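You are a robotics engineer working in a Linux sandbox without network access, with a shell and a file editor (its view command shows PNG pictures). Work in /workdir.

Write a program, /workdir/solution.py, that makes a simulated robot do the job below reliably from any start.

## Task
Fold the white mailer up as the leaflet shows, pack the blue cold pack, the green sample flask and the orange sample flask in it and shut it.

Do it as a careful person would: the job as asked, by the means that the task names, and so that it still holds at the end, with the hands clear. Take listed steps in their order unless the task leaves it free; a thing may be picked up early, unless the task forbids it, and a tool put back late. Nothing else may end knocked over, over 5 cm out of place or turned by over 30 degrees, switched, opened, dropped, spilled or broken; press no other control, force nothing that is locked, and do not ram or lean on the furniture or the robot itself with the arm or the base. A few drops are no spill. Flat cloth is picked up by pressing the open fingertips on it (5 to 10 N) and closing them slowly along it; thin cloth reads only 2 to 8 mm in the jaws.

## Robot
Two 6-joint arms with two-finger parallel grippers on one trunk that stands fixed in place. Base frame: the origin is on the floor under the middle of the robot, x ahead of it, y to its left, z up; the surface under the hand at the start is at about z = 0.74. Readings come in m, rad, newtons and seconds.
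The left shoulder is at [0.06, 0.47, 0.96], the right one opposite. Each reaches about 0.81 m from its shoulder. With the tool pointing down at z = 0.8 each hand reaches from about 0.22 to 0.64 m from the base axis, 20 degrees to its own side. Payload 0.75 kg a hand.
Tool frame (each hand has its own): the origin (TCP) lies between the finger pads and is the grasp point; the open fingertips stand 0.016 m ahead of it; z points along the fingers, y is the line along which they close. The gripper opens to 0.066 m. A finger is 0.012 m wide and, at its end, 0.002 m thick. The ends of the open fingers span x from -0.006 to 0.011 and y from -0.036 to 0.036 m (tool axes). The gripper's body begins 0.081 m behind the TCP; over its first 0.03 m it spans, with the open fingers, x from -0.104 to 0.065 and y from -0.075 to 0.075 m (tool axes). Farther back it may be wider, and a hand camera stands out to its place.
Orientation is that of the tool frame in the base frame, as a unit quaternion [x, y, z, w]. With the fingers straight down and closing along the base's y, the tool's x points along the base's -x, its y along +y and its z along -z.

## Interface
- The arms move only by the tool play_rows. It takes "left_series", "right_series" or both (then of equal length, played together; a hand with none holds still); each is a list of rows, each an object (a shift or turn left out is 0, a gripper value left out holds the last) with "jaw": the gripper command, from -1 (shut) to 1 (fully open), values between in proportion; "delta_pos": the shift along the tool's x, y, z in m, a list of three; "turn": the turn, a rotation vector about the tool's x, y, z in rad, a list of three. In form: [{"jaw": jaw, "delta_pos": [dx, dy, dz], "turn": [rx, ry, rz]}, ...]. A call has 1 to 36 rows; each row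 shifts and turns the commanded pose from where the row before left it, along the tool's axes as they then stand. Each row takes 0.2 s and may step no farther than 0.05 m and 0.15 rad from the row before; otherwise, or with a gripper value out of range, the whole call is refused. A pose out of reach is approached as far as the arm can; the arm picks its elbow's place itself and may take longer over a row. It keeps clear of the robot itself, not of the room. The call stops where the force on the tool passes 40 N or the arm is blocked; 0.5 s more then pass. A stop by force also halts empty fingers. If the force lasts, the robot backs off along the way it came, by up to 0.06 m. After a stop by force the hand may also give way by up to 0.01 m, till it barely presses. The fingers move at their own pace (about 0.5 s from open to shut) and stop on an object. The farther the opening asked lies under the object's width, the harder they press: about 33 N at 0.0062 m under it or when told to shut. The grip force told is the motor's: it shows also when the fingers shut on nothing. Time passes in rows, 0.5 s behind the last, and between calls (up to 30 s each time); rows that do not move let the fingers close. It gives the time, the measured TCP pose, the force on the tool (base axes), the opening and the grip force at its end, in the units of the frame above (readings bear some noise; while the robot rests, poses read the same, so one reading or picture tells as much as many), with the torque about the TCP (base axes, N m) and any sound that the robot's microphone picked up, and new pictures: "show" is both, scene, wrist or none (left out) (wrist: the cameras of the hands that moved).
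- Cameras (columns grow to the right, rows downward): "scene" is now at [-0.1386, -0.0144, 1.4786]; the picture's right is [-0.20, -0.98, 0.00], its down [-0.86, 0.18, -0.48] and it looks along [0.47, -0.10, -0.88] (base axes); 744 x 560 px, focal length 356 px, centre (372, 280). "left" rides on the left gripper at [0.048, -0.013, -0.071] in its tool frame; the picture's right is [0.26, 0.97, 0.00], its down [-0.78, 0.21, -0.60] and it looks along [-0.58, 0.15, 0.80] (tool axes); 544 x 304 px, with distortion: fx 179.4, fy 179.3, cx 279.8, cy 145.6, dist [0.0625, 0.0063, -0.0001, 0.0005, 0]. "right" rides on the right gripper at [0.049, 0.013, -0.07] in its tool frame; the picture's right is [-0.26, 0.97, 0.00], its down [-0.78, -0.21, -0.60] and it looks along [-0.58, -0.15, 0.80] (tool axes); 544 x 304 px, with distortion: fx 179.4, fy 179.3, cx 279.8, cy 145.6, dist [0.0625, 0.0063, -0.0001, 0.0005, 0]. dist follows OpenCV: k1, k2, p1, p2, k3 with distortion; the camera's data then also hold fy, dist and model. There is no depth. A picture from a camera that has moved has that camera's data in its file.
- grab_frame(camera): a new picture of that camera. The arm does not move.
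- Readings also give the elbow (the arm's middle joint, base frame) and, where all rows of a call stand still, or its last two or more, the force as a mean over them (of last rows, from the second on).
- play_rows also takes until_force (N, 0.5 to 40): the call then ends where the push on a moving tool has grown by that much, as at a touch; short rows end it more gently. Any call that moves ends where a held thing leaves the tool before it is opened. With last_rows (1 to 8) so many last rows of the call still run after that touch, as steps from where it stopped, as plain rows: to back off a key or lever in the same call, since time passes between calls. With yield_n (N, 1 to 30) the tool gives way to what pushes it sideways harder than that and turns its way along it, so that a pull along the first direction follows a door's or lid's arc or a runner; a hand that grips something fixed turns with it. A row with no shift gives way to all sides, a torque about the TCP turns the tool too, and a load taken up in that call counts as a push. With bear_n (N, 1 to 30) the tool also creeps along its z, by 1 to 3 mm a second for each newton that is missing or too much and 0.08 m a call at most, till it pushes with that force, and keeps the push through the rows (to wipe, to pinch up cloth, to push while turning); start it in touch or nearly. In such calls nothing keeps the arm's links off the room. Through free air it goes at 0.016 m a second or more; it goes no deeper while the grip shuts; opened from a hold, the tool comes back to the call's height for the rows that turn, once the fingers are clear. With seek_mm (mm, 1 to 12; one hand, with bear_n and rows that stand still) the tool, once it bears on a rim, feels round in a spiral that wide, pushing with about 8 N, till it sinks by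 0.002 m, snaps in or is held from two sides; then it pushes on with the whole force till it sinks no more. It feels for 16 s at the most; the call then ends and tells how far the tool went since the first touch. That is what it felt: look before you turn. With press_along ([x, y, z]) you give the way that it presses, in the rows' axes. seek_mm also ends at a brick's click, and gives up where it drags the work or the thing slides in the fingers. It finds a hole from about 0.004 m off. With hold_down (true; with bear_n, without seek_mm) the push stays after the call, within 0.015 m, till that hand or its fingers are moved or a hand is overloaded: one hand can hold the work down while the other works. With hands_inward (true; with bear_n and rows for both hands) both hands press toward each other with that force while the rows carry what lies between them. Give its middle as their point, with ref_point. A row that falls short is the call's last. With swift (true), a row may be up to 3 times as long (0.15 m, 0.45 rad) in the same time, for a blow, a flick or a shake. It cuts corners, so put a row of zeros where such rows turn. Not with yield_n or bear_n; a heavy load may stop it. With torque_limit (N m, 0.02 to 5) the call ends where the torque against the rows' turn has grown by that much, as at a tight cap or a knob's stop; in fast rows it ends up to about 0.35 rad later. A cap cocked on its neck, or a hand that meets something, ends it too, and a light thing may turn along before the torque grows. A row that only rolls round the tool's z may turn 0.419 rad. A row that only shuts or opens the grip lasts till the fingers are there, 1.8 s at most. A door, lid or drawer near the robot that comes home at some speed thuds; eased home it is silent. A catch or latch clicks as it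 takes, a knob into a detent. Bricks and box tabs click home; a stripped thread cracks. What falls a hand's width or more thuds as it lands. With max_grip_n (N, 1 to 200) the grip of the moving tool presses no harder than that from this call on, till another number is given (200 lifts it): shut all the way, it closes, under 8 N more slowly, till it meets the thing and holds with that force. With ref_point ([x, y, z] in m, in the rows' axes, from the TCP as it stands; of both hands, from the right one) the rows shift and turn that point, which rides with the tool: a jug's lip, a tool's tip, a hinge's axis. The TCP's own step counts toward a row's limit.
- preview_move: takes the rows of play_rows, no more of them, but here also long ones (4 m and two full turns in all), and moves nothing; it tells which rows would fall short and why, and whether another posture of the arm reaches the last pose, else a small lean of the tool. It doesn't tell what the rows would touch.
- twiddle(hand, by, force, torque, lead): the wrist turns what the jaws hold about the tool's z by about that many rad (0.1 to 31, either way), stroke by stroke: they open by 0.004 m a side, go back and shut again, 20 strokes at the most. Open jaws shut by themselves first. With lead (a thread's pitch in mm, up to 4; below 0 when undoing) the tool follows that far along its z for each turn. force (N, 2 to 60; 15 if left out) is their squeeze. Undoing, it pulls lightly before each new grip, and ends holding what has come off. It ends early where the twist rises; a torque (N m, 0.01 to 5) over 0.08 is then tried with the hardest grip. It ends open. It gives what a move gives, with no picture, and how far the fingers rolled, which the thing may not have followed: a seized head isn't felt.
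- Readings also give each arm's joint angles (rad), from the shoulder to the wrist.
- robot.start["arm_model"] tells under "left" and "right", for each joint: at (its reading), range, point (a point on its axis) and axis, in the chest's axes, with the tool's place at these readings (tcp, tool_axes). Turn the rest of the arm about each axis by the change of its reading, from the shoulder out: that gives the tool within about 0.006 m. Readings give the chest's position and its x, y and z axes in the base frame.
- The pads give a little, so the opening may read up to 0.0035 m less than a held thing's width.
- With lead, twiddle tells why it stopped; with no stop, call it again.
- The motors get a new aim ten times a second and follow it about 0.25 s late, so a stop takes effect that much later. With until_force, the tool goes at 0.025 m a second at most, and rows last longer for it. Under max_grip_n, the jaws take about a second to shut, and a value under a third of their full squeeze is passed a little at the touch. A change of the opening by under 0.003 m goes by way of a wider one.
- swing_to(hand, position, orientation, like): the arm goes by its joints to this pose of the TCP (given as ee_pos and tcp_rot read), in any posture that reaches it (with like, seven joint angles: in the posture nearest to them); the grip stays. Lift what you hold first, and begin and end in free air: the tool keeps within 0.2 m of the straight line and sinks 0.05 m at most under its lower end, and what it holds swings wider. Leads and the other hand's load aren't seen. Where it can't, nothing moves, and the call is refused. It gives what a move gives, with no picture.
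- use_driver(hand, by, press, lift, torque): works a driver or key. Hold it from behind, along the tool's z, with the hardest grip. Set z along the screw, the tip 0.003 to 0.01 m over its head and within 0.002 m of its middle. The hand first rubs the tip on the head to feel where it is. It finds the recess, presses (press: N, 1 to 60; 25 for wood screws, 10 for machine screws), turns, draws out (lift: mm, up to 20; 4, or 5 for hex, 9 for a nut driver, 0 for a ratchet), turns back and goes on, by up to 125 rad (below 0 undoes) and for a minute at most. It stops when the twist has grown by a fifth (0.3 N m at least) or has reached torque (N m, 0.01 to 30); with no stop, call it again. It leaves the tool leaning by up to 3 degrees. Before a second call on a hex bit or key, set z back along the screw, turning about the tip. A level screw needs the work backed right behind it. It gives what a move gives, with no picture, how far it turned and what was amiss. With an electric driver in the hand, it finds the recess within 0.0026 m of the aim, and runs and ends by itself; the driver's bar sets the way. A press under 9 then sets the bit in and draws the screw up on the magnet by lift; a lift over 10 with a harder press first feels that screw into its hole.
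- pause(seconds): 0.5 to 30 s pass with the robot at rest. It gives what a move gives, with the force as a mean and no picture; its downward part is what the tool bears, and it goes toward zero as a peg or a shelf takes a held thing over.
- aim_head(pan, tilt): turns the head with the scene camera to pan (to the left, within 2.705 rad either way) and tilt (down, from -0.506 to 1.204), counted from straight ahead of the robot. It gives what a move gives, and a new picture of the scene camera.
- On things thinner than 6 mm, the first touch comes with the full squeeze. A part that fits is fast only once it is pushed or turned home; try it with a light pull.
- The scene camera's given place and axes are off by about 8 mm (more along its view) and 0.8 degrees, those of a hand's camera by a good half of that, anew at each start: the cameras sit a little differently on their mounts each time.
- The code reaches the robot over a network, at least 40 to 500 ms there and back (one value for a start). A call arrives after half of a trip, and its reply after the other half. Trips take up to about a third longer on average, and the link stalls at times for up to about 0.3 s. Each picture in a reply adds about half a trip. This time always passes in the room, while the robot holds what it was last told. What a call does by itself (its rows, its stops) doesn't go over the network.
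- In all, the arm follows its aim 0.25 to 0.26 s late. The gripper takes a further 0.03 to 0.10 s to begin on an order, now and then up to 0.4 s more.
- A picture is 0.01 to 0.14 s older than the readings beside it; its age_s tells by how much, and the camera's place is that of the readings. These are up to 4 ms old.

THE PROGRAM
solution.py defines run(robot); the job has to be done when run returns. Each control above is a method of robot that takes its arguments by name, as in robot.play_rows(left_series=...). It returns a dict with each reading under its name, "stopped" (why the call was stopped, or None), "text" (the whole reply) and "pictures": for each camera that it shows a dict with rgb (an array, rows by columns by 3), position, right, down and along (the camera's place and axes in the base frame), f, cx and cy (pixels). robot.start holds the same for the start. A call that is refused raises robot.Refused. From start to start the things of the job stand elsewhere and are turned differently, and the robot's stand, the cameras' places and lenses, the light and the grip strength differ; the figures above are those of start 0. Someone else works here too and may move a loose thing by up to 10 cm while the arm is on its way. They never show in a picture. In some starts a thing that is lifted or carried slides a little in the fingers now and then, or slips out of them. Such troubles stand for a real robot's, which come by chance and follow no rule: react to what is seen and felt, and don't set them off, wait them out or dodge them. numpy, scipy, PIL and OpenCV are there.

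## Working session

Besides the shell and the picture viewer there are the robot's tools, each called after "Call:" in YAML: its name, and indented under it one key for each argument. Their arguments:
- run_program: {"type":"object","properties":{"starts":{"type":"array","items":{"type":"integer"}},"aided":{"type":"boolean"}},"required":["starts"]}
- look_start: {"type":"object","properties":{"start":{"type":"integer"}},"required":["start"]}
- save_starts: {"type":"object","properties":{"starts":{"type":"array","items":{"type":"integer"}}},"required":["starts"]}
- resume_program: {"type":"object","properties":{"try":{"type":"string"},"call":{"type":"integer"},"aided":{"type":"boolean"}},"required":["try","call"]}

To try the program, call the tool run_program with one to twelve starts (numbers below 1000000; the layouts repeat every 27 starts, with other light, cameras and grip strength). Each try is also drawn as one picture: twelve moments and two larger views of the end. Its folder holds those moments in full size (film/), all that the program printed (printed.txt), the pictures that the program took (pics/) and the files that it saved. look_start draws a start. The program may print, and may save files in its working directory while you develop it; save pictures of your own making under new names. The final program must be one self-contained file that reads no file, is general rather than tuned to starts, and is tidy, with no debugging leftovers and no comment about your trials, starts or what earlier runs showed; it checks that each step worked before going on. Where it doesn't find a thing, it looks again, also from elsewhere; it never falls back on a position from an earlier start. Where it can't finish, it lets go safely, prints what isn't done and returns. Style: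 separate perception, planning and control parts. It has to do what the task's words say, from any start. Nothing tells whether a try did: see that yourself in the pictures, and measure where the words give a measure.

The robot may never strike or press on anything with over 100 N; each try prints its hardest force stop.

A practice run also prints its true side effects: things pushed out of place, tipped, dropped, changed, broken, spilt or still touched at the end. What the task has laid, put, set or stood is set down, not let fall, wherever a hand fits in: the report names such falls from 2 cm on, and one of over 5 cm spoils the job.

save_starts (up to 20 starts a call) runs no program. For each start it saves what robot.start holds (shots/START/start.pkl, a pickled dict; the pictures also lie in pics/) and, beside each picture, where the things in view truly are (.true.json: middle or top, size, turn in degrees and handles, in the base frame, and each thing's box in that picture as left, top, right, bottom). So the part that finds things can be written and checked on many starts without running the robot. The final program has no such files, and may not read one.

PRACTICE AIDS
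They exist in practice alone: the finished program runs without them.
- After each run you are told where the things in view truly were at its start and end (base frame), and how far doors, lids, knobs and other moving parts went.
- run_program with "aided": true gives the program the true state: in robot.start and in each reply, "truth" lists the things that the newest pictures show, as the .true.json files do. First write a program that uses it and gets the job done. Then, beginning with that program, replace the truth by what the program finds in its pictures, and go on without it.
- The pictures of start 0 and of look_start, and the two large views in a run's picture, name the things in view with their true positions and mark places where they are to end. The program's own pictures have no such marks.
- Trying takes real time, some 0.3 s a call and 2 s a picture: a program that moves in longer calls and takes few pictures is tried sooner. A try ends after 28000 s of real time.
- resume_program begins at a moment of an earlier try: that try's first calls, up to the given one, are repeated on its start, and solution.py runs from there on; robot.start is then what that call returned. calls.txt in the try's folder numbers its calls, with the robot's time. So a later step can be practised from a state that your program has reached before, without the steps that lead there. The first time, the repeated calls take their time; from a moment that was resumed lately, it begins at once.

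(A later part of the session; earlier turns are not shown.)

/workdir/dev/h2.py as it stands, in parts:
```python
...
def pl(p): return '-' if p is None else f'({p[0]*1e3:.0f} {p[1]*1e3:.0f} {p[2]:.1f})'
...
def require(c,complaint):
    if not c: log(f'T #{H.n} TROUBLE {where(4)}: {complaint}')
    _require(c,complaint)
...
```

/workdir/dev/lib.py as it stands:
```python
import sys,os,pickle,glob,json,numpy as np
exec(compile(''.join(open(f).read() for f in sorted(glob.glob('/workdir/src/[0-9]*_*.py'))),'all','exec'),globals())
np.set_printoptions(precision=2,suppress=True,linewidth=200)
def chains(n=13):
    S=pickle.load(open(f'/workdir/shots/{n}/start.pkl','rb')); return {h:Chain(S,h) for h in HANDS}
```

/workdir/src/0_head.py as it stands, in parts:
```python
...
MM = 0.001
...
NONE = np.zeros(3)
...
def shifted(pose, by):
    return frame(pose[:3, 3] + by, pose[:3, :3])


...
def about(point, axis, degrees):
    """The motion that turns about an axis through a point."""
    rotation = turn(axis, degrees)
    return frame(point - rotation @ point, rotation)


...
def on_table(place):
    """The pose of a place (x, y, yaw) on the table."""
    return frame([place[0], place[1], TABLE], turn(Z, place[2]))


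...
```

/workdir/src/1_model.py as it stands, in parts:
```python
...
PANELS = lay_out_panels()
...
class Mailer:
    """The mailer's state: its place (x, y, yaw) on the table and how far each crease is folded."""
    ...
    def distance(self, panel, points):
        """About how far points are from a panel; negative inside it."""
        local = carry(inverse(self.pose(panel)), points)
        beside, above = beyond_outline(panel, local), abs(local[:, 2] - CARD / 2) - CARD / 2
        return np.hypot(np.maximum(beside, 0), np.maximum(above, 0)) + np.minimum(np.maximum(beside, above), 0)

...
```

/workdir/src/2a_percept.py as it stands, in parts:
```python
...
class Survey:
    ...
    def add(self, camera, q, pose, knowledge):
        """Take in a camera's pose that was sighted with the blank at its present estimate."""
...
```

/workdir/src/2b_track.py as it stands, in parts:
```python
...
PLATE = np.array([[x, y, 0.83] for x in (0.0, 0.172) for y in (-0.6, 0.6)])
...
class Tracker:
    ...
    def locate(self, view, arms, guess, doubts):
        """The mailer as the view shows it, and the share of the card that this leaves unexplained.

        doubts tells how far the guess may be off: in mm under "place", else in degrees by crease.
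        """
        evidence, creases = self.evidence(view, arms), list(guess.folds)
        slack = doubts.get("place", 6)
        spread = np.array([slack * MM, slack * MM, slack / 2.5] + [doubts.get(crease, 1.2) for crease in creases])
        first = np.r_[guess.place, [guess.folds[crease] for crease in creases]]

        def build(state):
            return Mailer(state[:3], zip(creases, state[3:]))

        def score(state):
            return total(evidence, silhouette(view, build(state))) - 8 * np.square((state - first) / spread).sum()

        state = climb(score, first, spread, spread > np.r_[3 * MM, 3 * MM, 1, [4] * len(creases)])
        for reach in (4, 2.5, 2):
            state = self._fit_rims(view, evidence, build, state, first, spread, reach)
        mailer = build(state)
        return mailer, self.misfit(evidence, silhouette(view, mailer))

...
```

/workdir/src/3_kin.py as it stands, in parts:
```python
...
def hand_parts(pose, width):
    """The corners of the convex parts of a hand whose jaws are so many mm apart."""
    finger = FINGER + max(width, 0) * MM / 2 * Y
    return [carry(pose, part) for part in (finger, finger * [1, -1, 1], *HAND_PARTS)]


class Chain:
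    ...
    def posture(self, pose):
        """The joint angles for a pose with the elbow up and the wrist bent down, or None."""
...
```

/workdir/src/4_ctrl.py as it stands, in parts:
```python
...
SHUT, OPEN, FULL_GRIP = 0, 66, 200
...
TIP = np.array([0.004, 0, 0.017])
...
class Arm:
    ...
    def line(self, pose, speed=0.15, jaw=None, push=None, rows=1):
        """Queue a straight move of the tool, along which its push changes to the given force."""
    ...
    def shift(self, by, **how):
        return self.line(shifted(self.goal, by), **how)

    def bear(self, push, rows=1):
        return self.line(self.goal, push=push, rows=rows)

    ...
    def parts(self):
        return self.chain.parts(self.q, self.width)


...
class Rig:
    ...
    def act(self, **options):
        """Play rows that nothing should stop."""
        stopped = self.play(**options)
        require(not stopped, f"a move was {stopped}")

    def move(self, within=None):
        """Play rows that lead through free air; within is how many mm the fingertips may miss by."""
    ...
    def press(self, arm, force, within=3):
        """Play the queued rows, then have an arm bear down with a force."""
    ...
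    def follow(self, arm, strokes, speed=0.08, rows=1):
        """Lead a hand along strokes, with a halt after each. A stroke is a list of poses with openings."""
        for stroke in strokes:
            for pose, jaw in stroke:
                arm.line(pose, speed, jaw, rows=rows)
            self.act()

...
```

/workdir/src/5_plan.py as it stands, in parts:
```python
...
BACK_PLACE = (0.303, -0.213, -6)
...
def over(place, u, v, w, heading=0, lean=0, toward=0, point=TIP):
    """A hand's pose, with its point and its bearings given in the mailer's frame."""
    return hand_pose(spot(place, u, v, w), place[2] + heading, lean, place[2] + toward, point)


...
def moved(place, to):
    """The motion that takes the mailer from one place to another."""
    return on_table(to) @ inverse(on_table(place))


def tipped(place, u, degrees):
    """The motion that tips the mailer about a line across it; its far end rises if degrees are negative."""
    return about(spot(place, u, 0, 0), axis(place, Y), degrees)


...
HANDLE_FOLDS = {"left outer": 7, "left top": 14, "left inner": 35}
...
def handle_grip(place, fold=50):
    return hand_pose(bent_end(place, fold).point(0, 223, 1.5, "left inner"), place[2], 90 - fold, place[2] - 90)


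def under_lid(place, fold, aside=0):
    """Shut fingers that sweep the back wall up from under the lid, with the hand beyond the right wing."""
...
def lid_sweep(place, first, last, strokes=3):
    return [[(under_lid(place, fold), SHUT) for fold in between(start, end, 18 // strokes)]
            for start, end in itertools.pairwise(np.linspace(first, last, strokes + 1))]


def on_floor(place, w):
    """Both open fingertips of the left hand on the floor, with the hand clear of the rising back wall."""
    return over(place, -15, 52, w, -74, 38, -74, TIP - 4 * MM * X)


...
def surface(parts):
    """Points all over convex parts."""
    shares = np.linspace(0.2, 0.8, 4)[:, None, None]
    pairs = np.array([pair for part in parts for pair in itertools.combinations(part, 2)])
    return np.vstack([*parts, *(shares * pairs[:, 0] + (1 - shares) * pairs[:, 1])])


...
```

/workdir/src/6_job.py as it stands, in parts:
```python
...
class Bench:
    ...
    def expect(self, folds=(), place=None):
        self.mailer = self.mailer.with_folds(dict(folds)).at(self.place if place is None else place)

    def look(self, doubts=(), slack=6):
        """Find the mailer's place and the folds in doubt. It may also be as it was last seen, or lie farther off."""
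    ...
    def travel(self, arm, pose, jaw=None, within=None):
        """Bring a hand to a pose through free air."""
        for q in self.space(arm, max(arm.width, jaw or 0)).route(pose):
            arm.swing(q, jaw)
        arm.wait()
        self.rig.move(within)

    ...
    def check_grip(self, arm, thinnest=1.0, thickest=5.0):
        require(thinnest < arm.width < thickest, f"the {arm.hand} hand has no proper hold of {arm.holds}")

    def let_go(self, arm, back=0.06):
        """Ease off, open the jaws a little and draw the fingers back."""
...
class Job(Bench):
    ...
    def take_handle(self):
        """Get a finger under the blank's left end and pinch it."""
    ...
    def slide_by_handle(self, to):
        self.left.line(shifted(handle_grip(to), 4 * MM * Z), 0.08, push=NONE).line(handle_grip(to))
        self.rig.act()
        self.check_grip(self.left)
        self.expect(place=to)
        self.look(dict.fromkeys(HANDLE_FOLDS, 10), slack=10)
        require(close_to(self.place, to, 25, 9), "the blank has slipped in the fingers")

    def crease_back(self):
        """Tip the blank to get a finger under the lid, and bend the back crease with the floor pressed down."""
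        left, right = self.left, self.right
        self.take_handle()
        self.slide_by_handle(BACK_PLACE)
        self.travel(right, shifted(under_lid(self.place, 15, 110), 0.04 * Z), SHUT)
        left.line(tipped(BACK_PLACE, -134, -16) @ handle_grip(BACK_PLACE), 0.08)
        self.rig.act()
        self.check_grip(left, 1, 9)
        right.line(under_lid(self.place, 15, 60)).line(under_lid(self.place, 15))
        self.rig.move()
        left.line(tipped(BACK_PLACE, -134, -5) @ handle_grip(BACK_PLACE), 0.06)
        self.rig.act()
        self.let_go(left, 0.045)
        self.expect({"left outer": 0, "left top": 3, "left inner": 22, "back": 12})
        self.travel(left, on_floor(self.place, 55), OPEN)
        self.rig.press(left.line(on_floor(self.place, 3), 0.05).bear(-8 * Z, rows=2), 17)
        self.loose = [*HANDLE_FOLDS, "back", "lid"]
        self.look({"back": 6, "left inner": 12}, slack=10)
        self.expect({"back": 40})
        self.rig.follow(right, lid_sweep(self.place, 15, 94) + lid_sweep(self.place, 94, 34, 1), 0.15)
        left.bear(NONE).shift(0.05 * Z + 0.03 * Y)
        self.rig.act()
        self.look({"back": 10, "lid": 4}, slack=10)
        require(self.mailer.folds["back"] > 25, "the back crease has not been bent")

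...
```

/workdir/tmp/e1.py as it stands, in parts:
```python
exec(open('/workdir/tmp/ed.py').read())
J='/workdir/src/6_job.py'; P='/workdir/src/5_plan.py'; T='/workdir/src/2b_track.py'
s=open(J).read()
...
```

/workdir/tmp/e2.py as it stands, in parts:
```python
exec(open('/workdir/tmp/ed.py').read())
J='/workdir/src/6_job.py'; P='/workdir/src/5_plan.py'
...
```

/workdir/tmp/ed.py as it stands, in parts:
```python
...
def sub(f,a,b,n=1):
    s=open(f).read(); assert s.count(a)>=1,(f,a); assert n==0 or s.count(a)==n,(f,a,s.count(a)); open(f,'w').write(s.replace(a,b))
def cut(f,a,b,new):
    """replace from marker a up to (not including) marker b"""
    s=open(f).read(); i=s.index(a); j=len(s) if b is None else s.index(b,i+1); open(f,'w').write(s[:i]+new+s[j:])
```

```bash
cd /workdir; awk '/step 2/,/step 3/' runs/112_start34/log.txt | cut -c1-190; cat src/4_ctrl.py
```

```text
S ck#57 t114 real 143 step 2: take hold of the blank
L #58 t114 take_handle>bring_blank>draw_along (265 -207 -17.7) err (-0 0 0.0) mis 0.0 |
 #59 draw_along>travel R10 [20 -24 56] e[5 -4 -4] F[1 1 3] w66.1 
 #60 draw_along>travel L8 [29 206 54] e[-1 1 -6] F[-9 15 2] w0.3 
L #61 t120 take_handle>bring_blank>draw_along (265 -207 -17.6) err (-0 -0 0.2) mis 0.0 |
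 #62 bring_blank>draw_along R6 [19 -23 1] e[4 -3 -2] F[-1 -1 13] w66.0 
 #63 bring_blank>draw_along R1 [19 -23 1] e[4 -3 -2] F[-1 -4 10] w66.0 
 #64 bring_blank>draw_along L6 [30 206 2] e[0 1 -1] F[1 -2 11] w0.3 
 #65 bring_blank>draw_along L8 [27 214 2] e[1 1 -1] F[0 -2 4] w0.3 R8 [57 -14 2] e[0 -4 -1] F[-8 -3 7] w66.0 
L #66 t129 take_handle>bring_blank>draw_along (284 -208 -11.6) err (-1 -0 -0.0) mis 0.0 |
 #67 bring_blank>draw_along L8 [30 209 2] e[2 4 -1] F[7 -10 4] w0.3 R8 [56 -21 2] e[-2 -3 -1] F[-9 -4 9] w65.5 
L #68 t132 take_handle>bring_blank>draw_along (294 -210 -8.8) err (-0 -0 0.3) mis 0.0 |
 #69 take_handle>bring_blank R1 [45 -23 2] e[-1 -2 -1] F[-9 -3 15] w65.3 
 #70 take_handle>bring_blank L3 [29 208 35] e[1 4 -8] F[-1 0 -6] w0.3 
L #71 t136 take_handle>bring_blank (295 -210 -8.7) err (-0 -0 -0.0) mis 0.0 |
 #72 bend_left_end>travel L3 [0 224 41] e[0 1 -5] F[8 -12 -5] w66.0 
 #73 bend_left_end>feel_table L2 [1 224 14] e[1 1 2] F[2 -2 3] w66.0 
 #74 bend_left_end>feel_table L1 [-3 223 10] e[-3 0 -2] F[-7 11 3] w66.0 
 #75 bend_left_end>feel_table L1 [1 223 11] e[1 0 -1] F[-7 9 2] w66.0 
 #76 bend_left_end>feel_table L2 [1 223 5] e[1 0 -1] F[-6 11 6] w66.0 
 #77 bend_left_end>feel_table L1 [1 223 5] e[1 0 -1] F[-1 2 11] w66.0 
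 #78 take_handle>bend_left_end L3 [1 215 5] e[1 -1 0] F[-7 28 16] w66.1 R3 [46 -22 2] e[0 -1 -1] F[-8 -8 16] w65.5 
 #79 take_handle>bend_left_end L3 [-6 207 7] e[-6 -7 -14] F[2 -2 0] w66.0 R3 [48 -21 2] e[2 0 -1] F[1 0 0] w66.1  !! stopped in row 3 (right hand): the force on the tool passed its limit at 
T #79 TROUBLE take_handle>bend_left_end: a move was stopped in row 3 (right hand): the force on the tool passed its limit at 40 N (the readings are from after the stop); the commanded pose i
 #80 stand_clear>let_go L5 [-4 222 61] e[0 3 -5] F[7 -11 -3] w66.0 
 #81 stand_clear>let_go R5 [47 -22 59] e[-2 -1 -3] F[-1 1 -5] w66.1 
 #82 rest>travel L7 [-38 409 222] e[-1 0 2] F[8 -8 1] w66.0 
 #83 rest>travel R12 [99 -227 207] e[-2 0 -3] F[7 1 0] w66.1 
L #84 t154  (298 -220 -5.5) err (-0 -0 0.1) Lo=1/nan Lt=-1/nan Li=-1/-1 mis 0.0 |
L #85 t154 take_handle>bring_blank>draw_along (298 -220 -5.5) err (-0 -0 0.0) mis 0.0 |
 #86 draw_along>travel R12 [14 -19 59] e[-1 1 -1] F[1 1 3] w66.1 
 #87 draw_along>travel L8 [27 206 58] e[-3 1 -2] F[-9 15 2] w0.0 
L #88 t162 take_handle>bring_blank>draw_along (298 -220 -5.5) err (-0 -0 0.2) mis 0.0 |
 #89 bring_blank>draw_along R6 [16 -23 2] e[1 -3 -1] F[-1 -1 11] w65.9 
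 #90 bring_blank>draw_along L6 [31 207 1] e[1 2 -2] F[-5 7 13] w0.0 
 #91 bring_blank>draw_along L1 [31 207 1] e[1 2 -2] F[3 -6 13] w0.0 
 #92 bring_blank>draw_along L1 [31 207 2] e[1 2 -1] F[-2 3 9] w0.0 
 #93 take_handle>bring_blank R1 [16 -23 2] e[1 -3 -1] F[1 2 14] w65.9 
 #94 take_handle>bring_blank R1 [16 -23 2] e[1 -3 -1] F[3 3 16] w65.9 
 #95 take_handle>bring_blank L3 [29 208 34] e[-1 3 -9] F[-1 1 -6] w0.0 
L #96 t172 take_handle>bring_blank (298 -220 -5.4) err (-0 -0 0.2) mis 0.0 |
 #97 bend_left_end>travel L2 [2 227 37] e[2 4 -9] F[8 -13 -5] w65.8 
 #98 bend_left_end>feel_table L2 [0 223 13] e[0 0 1] F[1 -1 3] w65.8 
 #99 bend_left_end>feel_table L2 [-2 226 5] e[-2 3 -1] F[-1 1 9] w65.8 
 #100 take_handle>bend_left_end L3 [-4 215 5] e[-4 -1 0] F[-6 25 11] w65.8 R3 [16 -23 2] e[1 -3 -1] F[-1 -5 15] w66.1 
 #101 take_handle>bend_left_end L3 [-7 213 12] e[-7 0 -9] F[0 14 -7] w65.8 R3 [15 -22 2] e[0 -2 -1] F[0 -10 21] w66.1 
 #102 take_handle>bend_left_end L3 [-7 206 36] e[-7 4 -8] F[-4 21 -1] w65.9 R3 [15 -22 2] e[0 -2 -1] F[0 -8 19] w66.1 
 #103 take_handle>bend_left_end L3 [-7 186 63] e[-7 -3 4] F[-5 18 12] w65.8 R3 [15 -22 2] e[0 -2 -1] F[-1 -9 19] w66.1 
 #104 take_handle>bend_left_end L2 [0 202 66] e[0 3 -5] F[6 -12 -3] w65.8 R2 [15 -23 2] e[0 -3 -1] F[-2 0 14] w66.0 
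L #105 t183 take_handle>bend_left_end (296 -222 -4.6) err (-0 -0 0.1) Li=21/21 mis 0.0 |
 #106 take_handle>feel_table L3 [0 231 21] e[0 3 0] F[6 -10 -6] w65.8 
 #107 take_handle>feel_table L2 [-1 230 15] e[-1 2 0] F[-6 10 8] w65.9 
 #108 take_handle L2 [-3 216 16] e[-3 -1 0] F[-4 10 5] w65.7 
 #109 take_handle L2 [-4 210 33] e[-4 -6 2] F[8 -9 -6] w65.7 
 #110 take_handle L2 [-1 207 40] e[-1 -3 4] F[1 -2 2] w65.7 
 #111 take_handle>pinch L4 [0 208 40] e[0 -2 4] F[1 -5 2] w1.9 
 #112 take_handle>let_go R5 [14 -22 80] e[-2 -4 -3] F[-1 0 -5] w66.1 
S ck#113 t194 real 258 step 3: fold up the back wall


# ----------------------------------------------------------------------------------------
# Control
# ----------------------------------------------------------------------------------------

ROW_TIME = 0.2
SHUT, OPEN, FULL_GRIP = 0, 66, 200
ROW_SHIFT, ROW_TURN, ROWS_PER_CALL = 0.042, 0.135, 36
DOWN = np.diag([-1.0, 1.0, -1.0])
TIP = np.array([0.004, 0, 0.017])


def hand_pose(position, heading=0, lean=0, toward=0, point=TIP):
    """The tool's pose with its point at a position.

    The hand's camera looks along the bearing heading and the jaws close across it; the
    fingers lean from straight down toward the bearing toward.
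    """
    rotation = turn(turn(Z, toward) @ -Y, lean) @ turn(Z, heading) @ DOWN
    return frame(position - rotation @ point, rotation)


def fingertip(side, width=OPEN):
    """One fingertip in the tool's frame, with the jaws so many mm apart."""
    return TIP + side * width * MM / 2 * Y


def jaw_command(width):
    return float(np.clip(2 * width * MM / OPENING - 1, -1, 1))


class Arm:
    """One arm: where it is, where it is meant to go, and the rows queued for it.

    The joints are soft and have friction. So the motors are aimed ahead of the goal: by the
    friction's dead band in the direction of travel, and by the give that yields a wanted push.
    Openings of the jaws are given in mm.
    """

    STIFFNESS = np.array([43, 265, 227, 10.4, 37, 10.4])
    DEAD_BAND = np.array([5, 10, 6, 2, 2, 4]) * 1e-3

    def __init__(self, hand, start):
        self.hand, self.chain = hand, Chain(start, hand)
        self.pushing_point, self.holds = TIP, None
        self.take(start)
        self.resync()

    def take(self, reply):
        rotation = Rotation.from_quat(reply[self.hand + "_tcp_rot"]).as_matrix()
        self.read = frame(reply[self.hand + "_ee_pos"], rotation)
        self.q = self.chain.read_joints(self.read, np.array(reply[self.hand + "_joint angles"])[Chain.JOINTS])
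        self.force = np.array(reply[self.hand + "_ft_force"])
        self.width = reply[self.hand + "_grip_width"] / MM

    def resync(self):
        """Take the place where the arm has got to as its goal and as the motors' aim."""
        self.sent_q = self.aim_q = self.goal_q = self.q
        self.lead, self.push, self.rows = np.zeros(6), np.zeros(3), []

    def drop_rows(self):
        """Forget the queued rows, and take the place where the arm has got to as its goal."""
        self.rows, self.goal_q, self.aim_q = [], self.q, self.sent_q
        self.lead, self.push = np.zeros(6), np.zeros(3)

    @property
    def pose(self):
        return self.chain.true_pose(self.q)

    @property
    def tip(self):
        return carry(self.pose, TIP)

    @property
    def goal(self):
        return self.chain.true_pose(self.goal_q)

    def _step(self, q, jaw=None):
        """Queue one step of the goal; it takes more than one row only where one is too short."""
        self.lead = np.clip(self.lead + 3 * (q - self.goal_q), -self.DEAD_BAND, self.DEAD_BAND)
        self.goal_q = q
        pose, jacobian, _ = self.chain.links(q)
        wrench = np.r_[self.push, np.cross(pose[:3, :3] @ self.pushing_point, self.push)]
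        start, end = self.aim_q, q + self.lead + jacobian.T @ wrench / self.STIFFNESS
        step = gap(self.chain.read_pose(start), self.chain.read_pose(end))
        count = int(max(np.linalg.norm(step[:3]) / 0.048, np.linalg.norm(step[3:]) / 0.146)) + 1
        self.rows += [(start + share * (end - start), jaw) for share in np.arange(1, count + 1) / count]
        self.aim_q = end

    def send(self, count):
        """The first queued rows in the robot's form, as steps from the motors' last aim."""
        series = []
        for aim_q, jaw in self.rows[:count]:
            while True:
                step = inverse(self.chain.read_pose(self.sent_q)) @ self.chain.read_pose(aim_q)
                shift, rotation = step[:3, 3], to_rotvec(step[:3, :3])
                if np.linalg.norm(shift) < 0.0495 and np.linalg.norm(rotation) < 0.149:
                    break
                aim_q = 0.9 * aim_q + 0.1 * self.sent_q
            self.sent_q = aim_q
            series.append({"delta_pos": shift.tolist(), "turn": rotation.tolist(),
                           **({} if jaw is None else {"jaw": jaw_command(jaw)})})
        return series

    def line(self, pose, speed=0.15, jaw=None, push=None, rows=1):
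        """Queue a straight move of the tool, along which its push changes to the given force."""
        start, first_push = self.goal, self.push
        step = gap(start, pose)
        count = int(np.ceil(max(np.linalg.norm(step[:3]) / (speed * ROW_TIME), np.linalg.norm(step[3:]) / ROW_TURN, rows)))
        for share in np.arange(1, count + 1) / count:
            q, miss = self.chain.joints(nudged(start, share * step), self.goal_q)
            require(miss < 3 * MM, f"the {self.hand} hand cannot reach {pose[:3, 3].round(3)}")
            if push is not None:
                self.push = first_push + share * (push - first_push)
            self._step(q, jaw)
        return self

    def shift(self, by, **how):
        return self.line(shifted(self.goal, by), **how)

    def bear(self, push, rows=1):
        return self.line(self.goal, push=push, rows=rows)

    def swing(self, end, jaw=None):
        """Queue a move by the joints, through free air, to the joint angles end; at half the pace with a load."""
        path = np.linspace(self.goal_q, end, 25)
        poses = [self.chain.read_pose(q) for q in path]
        steps = np.array([gap(a, b) for a, b in zip(poses, poses[1:])])
        rows = np.maximum(np.linalg.norm(steps[:, :3], axis=1) / ROW_SHIFT, np.linalg.norm(steps[:, 3:], axis=1) / ROW_TURN)
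        rows = np.r_[0, np.cumsum(rows + 1e-6)] * (2 if self.holds else 1)
        for at in np.linspace(0, rows[-1], int(rows[-1]) + 2)[1:]:
            self._step(np.array([np.interp(at, rows, joint) for joint in path.T]), jaw)
        return self

    def wait(self, rows=1, jaw=None):
        self.rows += [(self.aim_q, jaw)] * rows
        return self

    def learn(self, share):
        """Put a share of what the last free move fell short by down to the motors' aim."""
        self.sent_q = self.aim_q = self.aim_q - share * (self.goal_q - self.q)
        self.lead = np.clip(self.lead + 3 * (self.goal_q - self.q), -self.DEAD_BAND, self.DEAD_BAND)

    def miss(self):
        return np.linalg.norm(self.tip - carry(self.goal, TIP))

    def parts(self):
        return self.chain.parts(self.q, self.width)


def keep_in_step(*arms):
    count = max(len(arm.rows) for arm in arms)
    for arm in arms:
        arm.wait(count - len(arm.rows))


class Rig:
    """Both arms and the cameras."""

    def __init__(self, robot):
        self.robot, self.clicks = robot, 0
        self.arms = {hand: Arm(hand, robot.start) for hand in HANDS}
        pictures = robot.start["pictures"]
        self.mounts = {hand: find_mount(pictures[hand], inverse(arm.read) @ told_pose(pictures[hand]))
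                       for hand, arm in self.arms.items()}
        self.scene_pose = told_pose(pictures["scene"])

    def _send(self, arms, options):
        aims = [arm.sent_q for arm in arms]
        series = {arm.hand + "_series": arm.send(ROWS_PER_CALL) for arm in arms}
        try:
            reply = self.robot.play_rows(**series, **options)
        except self.robot.Refused as refusal:
            for arm, aim in zip(arms, aims):
                arm.sent_q = aim
            raise Trouble(f"a move was refused ({refusal})") from refusal
        self.clicks += reply["text"].count("click")
        for arm in self.arms.values():
            arm.take(reply)
        return reply

    def play(self, **options):
        """Play the queued rows of both arms. Returns why they were stopped, or None."""
        moving = [arm for arm in self.arms.values() if arm.rows]
        keep_in_step(*moving)
        for _ in range(len(moving[0].rows) + 8):
            reply = self._send(moving, options)
            stopped, done = reply["stopped"], ROWS_PER_CALL
            short = re.search(r"(left|right) hand out of reach\D*(\d+)", reply["text"])
            if stopped and ("left the tool" not in stopped or any(arm.holds in ITEMS for arm in moving)):
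                break
            if stopped:
                # Card that springs off the fingers ends a call too, and slackens both arms: go on from there.
                done = int(re.search(r"row (\d+)", stopped)[1]) - 1
                for arm in self.arms.values():
                    arm.sent_q = arm.q
                    arm.wait()
                    if arm not in moving:
                        self._send([arm.wait()], {})
                        arm.rows = []
            elif short:
                done = int(short[2])
                for arm in moving:
                    arm.sent_q = arm.q if arm.hand == short[1] else arm.rows[done - 1][0]
            for arm in moving:
                arm.rows = arm.rows[done:]
            if not moving[0].rows:
                return None
        for arm in self.arms.values():
            arm.resync()
        return stopped

    def act(self, **options):
        """Play rows that nothing should stop."""
        stopped = self.play(**options)
        require(not stopped, f"a move was {stopped}")

    def move(self, within=None):
        """Play rows that lead through free air; within is how many mm the fingertips may miss by."""
        moving = [arm for arm in self.arms.values() if arm.rows]
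        for _ in range(4):
            self.act()
            off = [arm for arm in moving if within and arm.miss() > within * MM]
            for arm in moving:
                arm.learn(0.9 if arm in off else 0.3)
            if not off:
                return
            moving = [arm.shift(NONE) for arm in off]
        self.act()

    def press(self, arm, force, within=3):
        """Play the queued rows, then have an arm bear down with a force."""
        for _ in range(4):
            if not arm.rows:
                if abs(force - arm.force[2]) < within:
                    return
                arm.bear(arm.push - np.clip(0.85 * (force - arm.force[2]), -12, 12) * Z)
            self.act()

    def follow(self, arm, strokes, speed=0.08, rows=1):
        """Lead a hand along strokes, with a halt after each. A stroke is a list of poses with openings."""
        for stroke in strokes:
            for pose, jaw in stroke:
                arm.line(pose, speed, jaw, rows=rows)
            self.act()

    def lower(self, arm, pose):
        """Lower a hand to a pose, or only till it touches down. A true touch is felt twice at one height."""
        for _ in range(4):
            height = arm.tip[2]
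            arm.line(pose, 0.025)
            if not self.play(until_force=10) or height - arm.tip[2] < 3 * MM:
                return

    def view(self, camera):
        pose = self.scene_pose if camera == "scene" else self.arms[camera].pose @ self.mounts[camera]
        reply = self.robot.grab_frame(camera=camera)
        self.clicks += reply["text"].count("click")
        return View(reply["pictures"][camera], pose)
```

```bash
cd /workdir; cat tmp/t2.py; cat dev/dry.py | head -70; cat src/1_model.py | sed -n 60,168p; cat src/3_kin.py
```

```text
exec(open('/workdir/dev/lib.py').read())
C=chains(); c=C['right']
for dp in [(0,0,0),(.012,.01,6),(.012,-.012,0),(.008,-.012,-5),(-.012,.01,5),(.02,.015,10),(0,0,-6)]:
    P=np.add(BACK_PLACE,dp); o=[]
    for f in (15,22,28,34,40,50,60,75,85,94,100):
        pose=under_lid(P,f); q=c.posture(pose)
        if q is None: o.append('  --  ')
        else: o.append(f'{q[2]:.2f}/{min((q-c.limits[:,0]).min(),(c.limits[:,1]-q).min()):.1f}')
    print(dp,*o, 'aside', [c.posture(under_lid(P,15,a)) is not None for a in (60,110)])
P=BACK_PLACE
for f in (15,22,28,34,40,50,60,75,85,94,100):
    pts=surface(hand_parts(under_lid(P,f),0)); m=Mailer(P,{'back':f}); print(f,{p:round(m.distance(p,pts).min()*1e3) for p in ('lid','flap','right wing','right back ear')},'low',round((pts[:,2].min()-TABLE)*1e3),'xmax',round(pts[:,0].max(),3))
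pts=surface(hand_parts(on_floor(P,3),66)); m=Mailer(P,{'back':94,'lid':7}); print({p:round(m.distance(p,pts).min()*1e3) for p in ('back','lid','flap','left back ear','left wing')},round(np.maximum(pts[:,0]-PLATE[-1,0],pts[:,2]-PLATE[-1,2]).min()*1e3))
for dp in [(0,0,0),(.015,-.015,0),(-.015,.015,5),(0,0,5),(0,0,-5)]: print(dp,[None if (q:=C['left'].posture(on_floor(np.add(P,dp),w))) is None else q[[2,4]].round(2) for w in (3,55)])
"""kinematic dry run of the whole job with perception stubbed out: python3 dev/dry.py [start]"""
import sys,os,traceback,pickle,glob,json,numpy as np
D='/workdir/tmp/dry'+''.join(sys.argv[1:2]); os.makedirs(D,exist_ok=True); os.chdir(D)
exec(compile(''.join(open(f).read() for f in sorted(glob.glob('/workdir/src/[0-9]*_*.py')))+open('/workdir/dev/h2.py').read(),'all','exec'),globals())
N=int(sys.argv[1]) if len(sys.argv)>1 else 13
S=pickle.load(open(f'/workdir/shots/{N}/start.pkl','rb')); TR={}
for f in glob.glob(f'/workdir/shots/{N}/pics/*.true.json'):
    j=json.load(open(f)); TR.update({t['name']:t for t in (j if isinstance(j,list) else next(v for v in j.values() if isinstance(v,list)))})
IT={i:next((np.r_[t['centre'][:2],t['yaw']] for n,t in TR.items() if n in i.name),np.array(d)) for i,d in zip(ITEMS,([.38,.09,0],[.53,0,30],[.5,-.44,60]))}
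LOW=[]
class Fake:
    class Refused(Exception): pass
    start=S; t=0; w={'left':.066,'right':.066}
    def reply(s):
        r={'time_s':s.t,'stopped':None,'text':'click '*('lock_wall' in where(9))}
        for h,a in H.job.arms.items():
            P=a.chain.read_pose(a.goal_q); q=np.zeros(7); q[[0,1,3,4,5,6]]=a.goal_q
            r.update({h+'_ee_pos':P[:3,3],h+'_tcp_rot':Rotation.from_matrix(P[:3,:3]).as_quat(),h+'_joint angles':q,h+'_ft_force':-a.push,h+'_grip_width':s.w[h]})
        return r
    def play_rows(s,**k):
        for h in HANDS:
            for r in k.get(h+'_series',[]):
                if 'jaw' in r: s.w[h]=(r['jaw']+1)*.033
        s.t+=.2*len(k.get('left_series') or k['right_series'])+.7; return s.reply()
    def pause(s,seconds): return s.reply()
    def grab_frame(s,camera): return {'pictures':{},'text':''}
_step=Arm._step
def step(a,q,jaw=None):
    lim=min((q-a.chain.limits[:,0]).min(),(a.chain.limits[:,1]-q).min())
    if abs(q[4])<.24 or lim<.06: log('X singular/limit',a.hand,where(),q.round(2).tolist())
    p=surface(hand_parts(a.chain.true_pose(q),a.width)); LOW.append((where(9),p[p[:,2]<TABLE+.026]))
    _step(a,q,jaw)
Arm._step=step
def survey(j): j.rest(j.left,j.right); j.mailer=Mailer(tplace({'truth':list(TR.values())})); j.tracker=1
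Job.survey=survey; Bench.look=lambda j,*a,**k: None; Bench.check_grip=lambda *a: None
Rig.view=lambda *a: None; Bench.find=lambda j,i: IT[i]; shows_in_box=lambda *a: True; Bench.palettes=None
def spot_item(v,p,i): return IT[i]
_drag=Space.drag
def sdrag(s,a,b):
    H.poses=r=_drag(s,a,b); return r or None
Space.drag=sdrag
_conf=Bench.confirm
def conf(j,arm,item,place,pose):
    j.palettes=dict.fromkeys(HANDS); r=_conf(j,arm,item,place,pose)
    if where(1)=='drag': IT[item]=np.r_[carry(H.poses[1],TIP)[:2],place[2]]; log('I drag',item,arm.hand,pl(place),pl(IT[item]))
    return r
Bench.confirm=conf
_bb=Job.bring_blank
def bb(j): _bb(j); j.expect(place=BACK_PLACE)
Job.bring_blank=bb
checkpoint=lambda *a: None
dev(Fake(),stop=int(sys.argv[2]) if len(sys.argv)>2 else None,tries=1); pickle.dump(LOW,open('low.pkl','wb'))
os.system("grep -E '^[A-Z]|^  [A-Z] ' log.txt | uniq -w 45 | cut -c1-170")
                ("top", side + " outer", [(-56.5, 168), (-56, 175), (56, 175), (56.5, 168)]),
                ("inner", side + " top", [(-56, 175), (-53, 248.5), (53, 248.5), (56, 175)])):
            panels[f"{side} {name}"] = (parent, [(u, sign * v) for u, v in outline], sign * Y)
    return {name: (parent, np.array(outline) * MM, way) for name, (parent, outline, way) in panels.items()}


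SIDES = {"left": 1, "right": -1}
PANELS = lay_out_panels()


def outward_normals(outline):
    normals = unit(np.roll(outline, -1, 0) - outline)[:, ::-1] * [1, -1]
    return normals * np.sign(((outline - outline.mean(0)) * normals).sum(1))[:, None]


NORMALS = {panel: outward_normals(outline) for panel, (_, outline, _) in PANELS.items()}


def beyond_outline(panel, points):
    """How far points of the flat blank lie outside a panel's outline."""
    return (points[:, :2] @ NORMALS[panel].T - (PANELS[panel][1] * NORMALS[panel]).sum(1)).max(1)


def rim_points(panel, spacing=6 * MM):
    """Points along a panel's outline in the flat blank, with the outline's outward normals."""
    outline, points, normals = PANELS[panel][1], [], []
    for start, end, normal in zip(outline, np.roll(outline, -1, 0), NORMALS[panel]):
        count = int(np.linalg.norm(end - start) // spacing)
        points += [[*(start + (i + 0.5) / count * (end - start)), CARD / 2] for i in range(count)]
        normals += [[*normal, 0]] * count
    return np.array(points), np.array(normals)


RIMS = {panel: rim_points(panel) for panel in PANELS}


class Mailer:
    """The mailer's state: its place (x, y, yaw) on the table and how far each crease is folded."""

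    def __init__(self, place, folds=()):
        self.place = np.array(place, float)
        self.folds = {**dict.fromkeys(list(PANELS)[1:], 0.0), **dict(folds)}
        self._poses = {"floor": on_table(self.place)}

    def with_folds(self, folds):
        return Mailer(self.place, {**self.folds, **folds})

    def at(self, place):
        return Mailer(place, self.folds)

    def pose(self, panel="floor"):
        """The pose that carries a panel's points from the flat blank to where they are."""
        if panel not in self._poses:
            parent, outline, way = PANELS[panel]
            crease = about(np.r_[outline[0], CARD / 2], np.array([way[1], -way[0], 0]), self.folds[panel])
            self._poses[panel] = self.pose(parent) @ crease
        return self._poses[panel]

    def corners(self, panel):
        outline = PANELS[panel][1]
        return carry(self.pose(panel), np.c_[outline, np.full(len(outline), CARD / 2)])

    def point(self, u, v, w=0, panel="floor"):
        """Where a point of a panel is, given in mm in the flat blank."""
        return carry(self.pose(panel), np.array([u, v, w]) * MM)

    def distance(self, panel, points):
        """About how far points are from a panel; negative inside it."""
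        local = carry(inverse(self.pose(panel)), points)
        beside, above = beyond_outline(panel, local), abs(local[:, 2] - CARD / 2) - CARD / 2
        return np.hypot(np.maximum(beside, 0), np.maximum(above, 0)) + np.minimum(np.maximum(beside, above), 0)

    def first_hits(self, eye, points):
        """Per point, how far along the ray from the eye to it a panel is first met: 1 is at the point."""
        nearest = np.full(len(points), np.inf)
        for panel in PANELS:
            to_panel = inverse(self.pose(panel))
            start = carry(to_panel, eye)
            rays = carry(to_panel, points) - start
            share = (CARD / 2 - start[2]) / (rays[:, 2] + 1e-12)
            hit = (share > 0) & (beyond_outline(panel, start + share[:, None] * rays) < 0)
            nearest = np.where(hit, np.minimum(nearest, share), nearest)
        return nearest


class Item:
    """A flat thing to pack: its sizes in mm, its hue and the least share of it that shows that hue.

    A place (x, y, yaw) of it gives its middle and the way of its length, toward the cap.
    """

    def __init__(self, name, length, width, height, cap, hue, least_colour):
        self.name, self.hue, self.least_colour = name, hue, least_colour
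        self.length, self.width, self.height, self.cap = length * MM, width * MM, height * MM, cap * MM

    def __str__(self):
        return self.name

    def bodies(self, place, base=0.0):
        end = self.length / 2
        blocks = [(-end, end - self.cap, self.width / 2), (end - self.cap, end, self.cap / 2)]
        return [carry(on_table(place), [[x, y, base + z] for x in (start, stop) for y in (-side, side)
                                        for z in (2 * MM, self.height - MM)]) for start, stop, side in blocks if side]


COLD_PACK = Item("the blue cold pack", 90, 55, 17, 0, (-0.86, 0.50), 0.6)
GREEN_FLASK = Item("the green sample flask", 82, 45, 18, 16, (-0.74, -0.67), 0.1)
ORANGE_FLASK = Item("the orange sample flask", 82, 45, 18, 16, (0.68, -0.73), 0.1)
ITEMS = (COLD_PACK, GREEN_FLASK, ORANGE_FLASK)


# ----------------------------------------------------------------------------------------
# Kinematics
# ----------------------------------------------------------------------------------------

def block(xs, ys, depths):
    """The corners of a block in the tool's frame, given in mm and by depth behind the fingertips."""
    return np.array([[x, y, 17 - depth] for x in xs for y in ys for depth in depths]) * MM


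FINGER = np.vstack([block((-1, 9), (0, 2.4), [0]), block((-27, 27), (0, 28), [64, 89])])
HAND_PARTS = [block((-23, 23), (-75, 75), (89, 117)), block((40, 63), (-25, 25), (87, 107)),
              block((-120, -23), (-25, 25), (107, 152)), block((-32, 32), (-32, 32), (117, 240))]


def hand_parts(pose, width):
    """The corners of the convex parts of a hand whose jaws are so many mm apart."""
    finger = FINGER + max(width, 0) * MM / 2 * Y
    return [carry(pose, part) for part in (finger, finger * [1, -1, 1], *HAND_PARTS)]


class Chain:
    """One arm's joints, and how far its hand truly lies from where the motors read it."""

    JOINTS = [0, 1, 3, 4, 5, 6]
    # Spread of the errors: joint zeros, shoulder shift, tool shift and tool turn.
    ERROR_SPREAD = np.r_[0.03, 0.01, 0.01, 0.05, 0.035, 0.04, [0.003] * 3, [0.0012] * 3, 0.004, 0.004, 0.01]

    def __init__(self, start, hand):
        model, chest = start["arm_model"][hand], np.array(start["chest position"])
        self.zero = np.array(model["at"])[self.JOINTS]
        self.limits = np.array(model["range"])[self.JOINTS]
        self.points = np.array(model["point"])[self.JOINTS] + chest
        self.axes = unit(np.array(model["axis"])[self.JOINTS])
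        axes = Rotation.from_matrix(np.array(model["tool_axes"]).T).as_matrix()
        self.tool = frame(model["tcp"] + chest, axes)
        self.shoulder = self.points[1]
        self.error = np.zeros(len(self.ERROR_SPREAD))

    def links(self, q):
        """The read pose of the tool at joint angles q, its Jacobian and the joints' places."""
        rotation, shift = np.eye(3), np.zeros(3)
        axes, points = np.empty((6, 3)), np.empty((6, 3))
        for i in range(6):
            axes[i], points[i] = rotation @ self.axes[i], rotation @ self.points[i] + shift
            rotation = rotation @ from_rotvec(self.axes[i] * (q[i] - self.zero[i]))
            shift = points[i] - rotation @ self.points[i]
        pose = frame(shift, rotation) @ self.tool
        return pose, np.vstack([np.cross(axes, pose[:3, 3] - points).T, axes.T]), points

    def read_pose(self, q):
        return self.links(q)[0]

    def true_pose(self, q, error=None):
        error = self.error if error is None else error
        return shifted(self.read_pose(q + error[:6]), error[6:9]) @ frame(error[9:12], from_rotvec(error[12:]))

    def parts(self, q, width):
        """The corners of convex bodies that cover the arm and its hand."""
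        pose, points = self.true_pose(q), self.links(q + self.error[:6])[2]
        bones = [points[1], points[2], points[4], carry(pose, [0, 0, -0.16])]
        girth = 0.05 * np.vstack([np.eye(3), -np.eye(3), unit(block((-1, 1), (-1, 1), (16, 18)))])
        return hand_parts(pose, width) + [np.vstack([a + girth, b + girth]) for a, b in zip(bones, bones[1:])]

    def _solve(self, pose, q, offset):
        weights = np.array([1, 1, 1, 0.2, 0.2, 0.2])
        for _ in range(40):
            now, jacobian, _ = self.links(q + offset)
            miss = gap(now, pose) * weights
            if np.linalg.norm(miss) < 5e-5:
                break
            jacobian = jacobian * weights[:, None]
            step = jacobian.T @ np.linalg.solve(jacobian @ jacobian.T + 2e-5 * np.eye(6), miss)
            q = np.clip(q + step * min(1, 0.4 / abs(step).max()), self.limits[:, 0], self.limits[:, 1])
        return q, np.linalg.norm(miss)

    def read_joints(self, pose, near):
        """The joint angles at which the motors read this pose."""
        return self._solve(pose, near, 0)[0]

    def joints(self, pose, near):
        """The joint angles that truly put the tool at this pose, and by how much they miss it."""
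        error = self.error
        flange = shifted(pose @ inverse(frame(error[9:12], from_rotvec(error[12:]))), -error[6:9])
        return self._solve(flange, near, error[:6])

    def posture(self, pose):
        """The joint angles for a pose with the elbow up and the wrist bent down, or None."""
        reach = pose[:3, 3] - 0.2 * pose[:3, 2] - self.shoulder
        heading = np.arctan2(reach[1], reach[0])
        guess = np.array([heading * self.axes[0][2], 0.4, 1.3, 0, 1.4, 0])
        rest = self.read_pose(guess)[:3, :3]
        roll = rest.T @ pose[:3, :3]
        sense = self.axes[5] @ self.tool[:3, 2]
        guess[5] = np.clip(sense * np.arctan2(roll[1, 0] - roll[0, 1], roll[0, 0] + roll[1, 1]), -2.9, 2.9)
        q, miss = self.joints(pose, guess)
        roomy = min((q - self.limits[:, 0]).min(), (self.limits[:, 1] - q).min()) > 0.08
        return q if miss < 0.001 and roomy and q[2] > 0.25 and q[4] > 0.15 else None
```

```bash
cd /workdir; cat > tmp/t3.py <<'E'
exec(open('/workdir/dev/lib.py').read())
C=chains(); c=C['left']
res=[]
Ps=[np.add(BACK_PLACE,dp) for dp in [(0,0,0),(.012,-.012,0),(-.008,.012,6),(.012,.012,9)]]
for u in (-15,-30,-42):
  for v in (40,52):
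    for hd in (-90,-74,-60,-45,-30,-15,0):
      for lean in (20,30,38,46):
        for tw in (0,):
          ok=True; pl=[]
          for P in Ps:
            for w in (3,55):
                pose=over(P,u,v,w,hd,lean,hd+tw,TIP-4*MM*X); q=c.posture(pose)
                if q is None or q[4]<.25: ok=False;break
            if not ok: break
            pts=surface(hand_parts(over(P,u,v,3,hd,lean,hd+tw,TIP-4*MM*X),66)); pl.append(np.maximum(pts[:,0]-PLATE[-1,0],pts[:,2]-PLATE[-1,2]).min())
          if not ok or min(pl)<.008: continue
          P=Ps[0]; pose=over(P,u,v,3,hd,lean,hd+tw,TIP-4*MM*X); q=c.posture(pose); pts=surface(c.parts(q,66)); best=0
          for B in range(86,130,2):
            m=Mailer(P,{'back':B,'lid':10})
            if min(m.distance(p,pts).min() for p in ('back','lid','flap','left back ear','left wing'))<.004: break
            best=B
          res.append((best,u,v,hd,lean,round(min(pl)*1e3)))
res.sort(reverse=True)
for r in res[:25]: print(r)
print([r for r in res if r[1:5]==(-15,52,-74,38)])
E
python3 tmp/t3.py
```

```text
(92, -15, 52, -74, 38, 11)
(92, -15, 40, -74, 38, 11)
(92, -30, 52, -90, 46, 18)
(92, -30, 40, -90, 46, 18)
(90, -30, 52, -90, 38, 18)
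(90, -30, 40, -90, 38, 18)
(0, -15, 52, -90, 46, 33)
(0, -15, 52, -90, 38, 33)
(0, -15, 40, -90, 46, 33)
[(92, -15, 52, -74, 38, 11)]
```

```bash
cd /workdir; cat tmp/ed.py; cat > tmp/e.py <<'E'
exec(open('/workdir/tmp/ed.py').read())
sub('1_model','''    """The mailer's state: its place (x, y, yaw) on the table and how far each crease is folded."""
''','''    """The mailer's state: its place (x, y, yaw) on the table and how far each panel is folded up.

    The floor's own fold tells how far the blank has tipped backward about its back crease.
    """
''')
sub('1_model','''dict.fromkeys(list(PANELS)[1:], 0.0), **dict(folds)}
        self._poses = {"floor": on_table(self.place)}''','''dict.fromkeys(PANELS, 0.0), **dict(folds)}
        self._poses = {"floor": on_table(self.place) @ about(59 * MM * X, Y, self.folds["floor"])}''')
sub('2b_track','''        slack = doubts.get("place", 6)
        spread''','''        doubts = {"place": 6, "floor": 0.01, **doubts}
        slack = doubts["place"]
        spread''')
cut('6_job','''    def crease_back(self):''','''        self.slide_by_handle(BACK_PLACE)
        fold = min''','''    def get_under_lid(self):
        """Tip the flat blank by its handle, to get the right hand's fingers under the lid."""
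        left, right = self.left, self.right
        self.take_handle()
        self.slide_by_handle(BACK_PLACE)
        self.travel(right, shifted(under_lid(self.place, 15, 110), 0.04 * Z), SHUT)
        left.line(tipped(BACK_PLACE, -134, -16) @ handle_grip(BACK_PLACE), 0.08)
        self.rig.act()
        self.check_grip(left, 1, 9)
        right.line(under_lid(self.place, 15, 60)).line(under_lid(self.place, 15))
        self.rig.move()
        left.line(tipped(BACK_PLACE, -134, -5) @ handle_grip(BACK_PLACE), 0.06)
        self.rig.act()
        self.let_go(left, 0.045)
        self.expect({"left outer": 0, "left top": 3, "left inner": 22, "back": 12})

    def crease_back(self):
        """Bend the back crease with the floor pressed down. The fingers stay under the lid, lest the blank tip back."""
        left, right, fold = self.left, self.right, 15
        flat = self.mailer.folds["back"] < 18
        if flat:
            self.get_under_lid()
        self.loose = [*HANDLE_FOLDS, "floor", "back", "lid"]
        self.travel(left, on_floor(self.place, 55 + 2 * self.mailer.folds["floor"]), OPEN)
        self.rig.press(left.line(on_floor(self.place, 3), 0.05).bear(-8 * Z, rows=2), 17)
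        self.expect({"floor": 0})
        self.look({"back": 6, "left inner": 12}, slack=10)
        if not flat:
            left.line(moved(self.place, BACK_PLACE) @ left.goal, 0.05, rows=6)
            self.rig.act()
            self.look({"back": 6}, slack=20)
            fold = np.clip(self.mailer.folds["back"] - 8, 15, 85)
            self.travel(right, under_lid(self.place, fold), SHUT)
        self.expect({"back": 40})
        self.rig.follow(right, lid_sweep(self.place, fold, 94) + lid_sweep(self.place, 94, 34, 1), 0.15)
        left.bear(NONE).shift(0.05 * Z + 0.03 * Y)
        self.rig.act()
        self.look({"back": 10, "lid": 4}, slack=10)
        require(self.mailer.folds["back"] > 25, "the back crease has not been bent")

    def fold_back(self):
        left, right = self.left, self.right
        unsteady = self.mailer.folds["back"] < 55 or self.mailer.folds["floor"] > 8
        if unsteady:
            self.crease_back()
        self.take_handle()
        self.loose = [*HANDLE_FOLDS, "floor", "back", "lid"]
        if unsteady:
            right.line(under_lid(BACK_PLACE, 30), rows=3)
''')
E
python3 tmp/e.py; grep -n "def fold_back" -A32 src/6_job.py; grep -n '"floor"\|\.folds' src/[125]*.py
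```

```text
import re
def sub(f,a,b,n=1):
    s=open(f).read(); assert s.count(a)>=1,(f,a); assert n==0 or s.count(a)==n,(f,a,s.count(a)); open(f,'w').write(s.replace(a,b))
def cut(f,a,b,new):
    """replace from marker a up to (not including) marker b"""
    s=open(f).read(); i=s.index(a); j=len(s) if b is None else s.index(b,i+1); open(f,'w').write(s[:i]+new+s[j:])
365:    def fold_back(self):
366-        left, right = self.left, self.right
367-        if self.mailer.folds["back"] < 25:
368-            self.crease_back()
369-        self.take_handle()
370-        self.loose = [*HANDLE_FOLDS, "back", "lid"]
371-        self.slide_by_handle(BACK_PLACE)
372-        fold = min(self.mailer.folds["back"] - 8, 85)
373-        self.travel(right, under_lid(self.place, fold), SHUT)
374-        left.line(handle_grip(BACK_PLACE), 0.08, push=-5 * Z)
375-        self.rig.act()
376-        self.rig.follow(right, lid_sweep(self.place, fold, 100), 0.15)
377-        self.expect({"back": 93, "lid": 7})
378-        held = self.mailer
379-        self.look({"back": 12, "lid": 8}, slack=10)
380-        if not close_to(self.place, held.place, 30, 3):
381-            # The blank's right end hangs on the finger, and only seems to be turned.
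382-            self.mailer = held
383-        self.overbend_back()
384-        self.expect({"back": 90, "lid": -5, "left back ear": -30, "right back ear": -30})
385-        self.look({"back": 10, "lid": 4, "left back ear": 8, "right back ear": 8}, slack=12)
386-        require(self.mailer.folds["back"] > 84.5, "the back wall does not stay up")
387-
388-    def overbend_back(self):
389-        """Press the back wall far down over the floor, since its crease springs back by a third."""
390-        right, place = self.right, self.place
391-        self.rig.follow(right, [[(on_back_wall(place, fold), SHUT) for fold in (115, 128, 142)]], 0.15)
392-        for _ in range(10):
393-            more = np.clip(0.85 * (25 - right.force[2]), -12, 16) * right.goal[:3, 2]
394-            right.bear(right.push + more, rows=2).wait(2)
395-            self.rig.act()
396-            if right.tip[2] < TABLE + 25 * MM:
397-                break
src/1_model.py:49:    panels = {"floor": (None, mirrored([(-59, 93), (59, 93)]), None),
src/1_model.py:50:              "front": ("floor", mirrored([(-59, 90), (-134, 90)]), -X),
src/1_model.py:51:              "back": ("floor", mirrored([(59, 90), (134, 90)]), X),
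src/1_model.py:59:                ("outer", "floor", [(-60, 93), (-60, 168), (60, 168), (60, 93)]),
src/1_model.py:101:        self.folds = {**dict.fromkeys(list(PANELS)[1:], 0.0), **dict(folds)}
src/1_model.py:102:        self._poses = {"floor": on_table(self.place)}
src/1_model.py:105:        return Mailer(self.place, {**self.folds, **folds})
src/1_model.py:108:        return Mailer(place, self.folds)
src/1_model.py:110:    def pose(self, panel="floor"):
src/1_model.py:114:            crease = about(np.r_[outline[0], CARD / 2], np.array([way[1], -way[0], 0]), self.folds[panel])
src/1_model.py:122:    def point(self, u, v, w=0, panel="floor"):
src/2b_track.py:140:        evidence, creases = self.evidence(view, arms), list(guess.folds)
src/2b_track.py:143:        first = np.r_[guess.place, [guess.folds[crease] for crease in creases]]
src/5_plan.py:272:    now = mailer.folds["back"] + mailer.folds["lid"] - 90
src/5_plan.py:274:               for tilt, flap, lean in ((now, mailer.folds["flap"], 0), (12, 68, -5), (28, 78, -8)) if tilt >= now]Traceback (most recent call last):
  File "/workdir/tmp/e.py", line 2, in <module>
    sub('1_model','''    """The mailer's state: its place (x, y, yaw) on the table and how far each crease is folded."""
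    ~~~^^^^^^^^^^^^^^^^^^^^^^^^^^^^^^^^^^^^^^^^^^^^^^^^^^^^^^^^^^^^^^^^^^^^^^^^^^^^^^^^^^^^^^^^^^^^^^^^^^^^^^^^^^^^^^^^^
    ''','''    """The mailer's state: its place (x, y, yaw) on the table and how far each panel is folded up.
    ^^^^^^^^^^^^^^^^^^^^^^^^^^^^^^^^^^^^^^^^^^^^^^^^^^^^^^^^^^^^^^^^^^^^^^^^^^^^^^^^^^^^^^^^^^^^^^^^^^^^^^^^^
    ...<2 lines>...
        """
        ^^^
    ''')
    ^^^^
  File "<string>", line 3, in sub
FileNotFoundError: [Errno 2] No such file or directory: '1_model'
```

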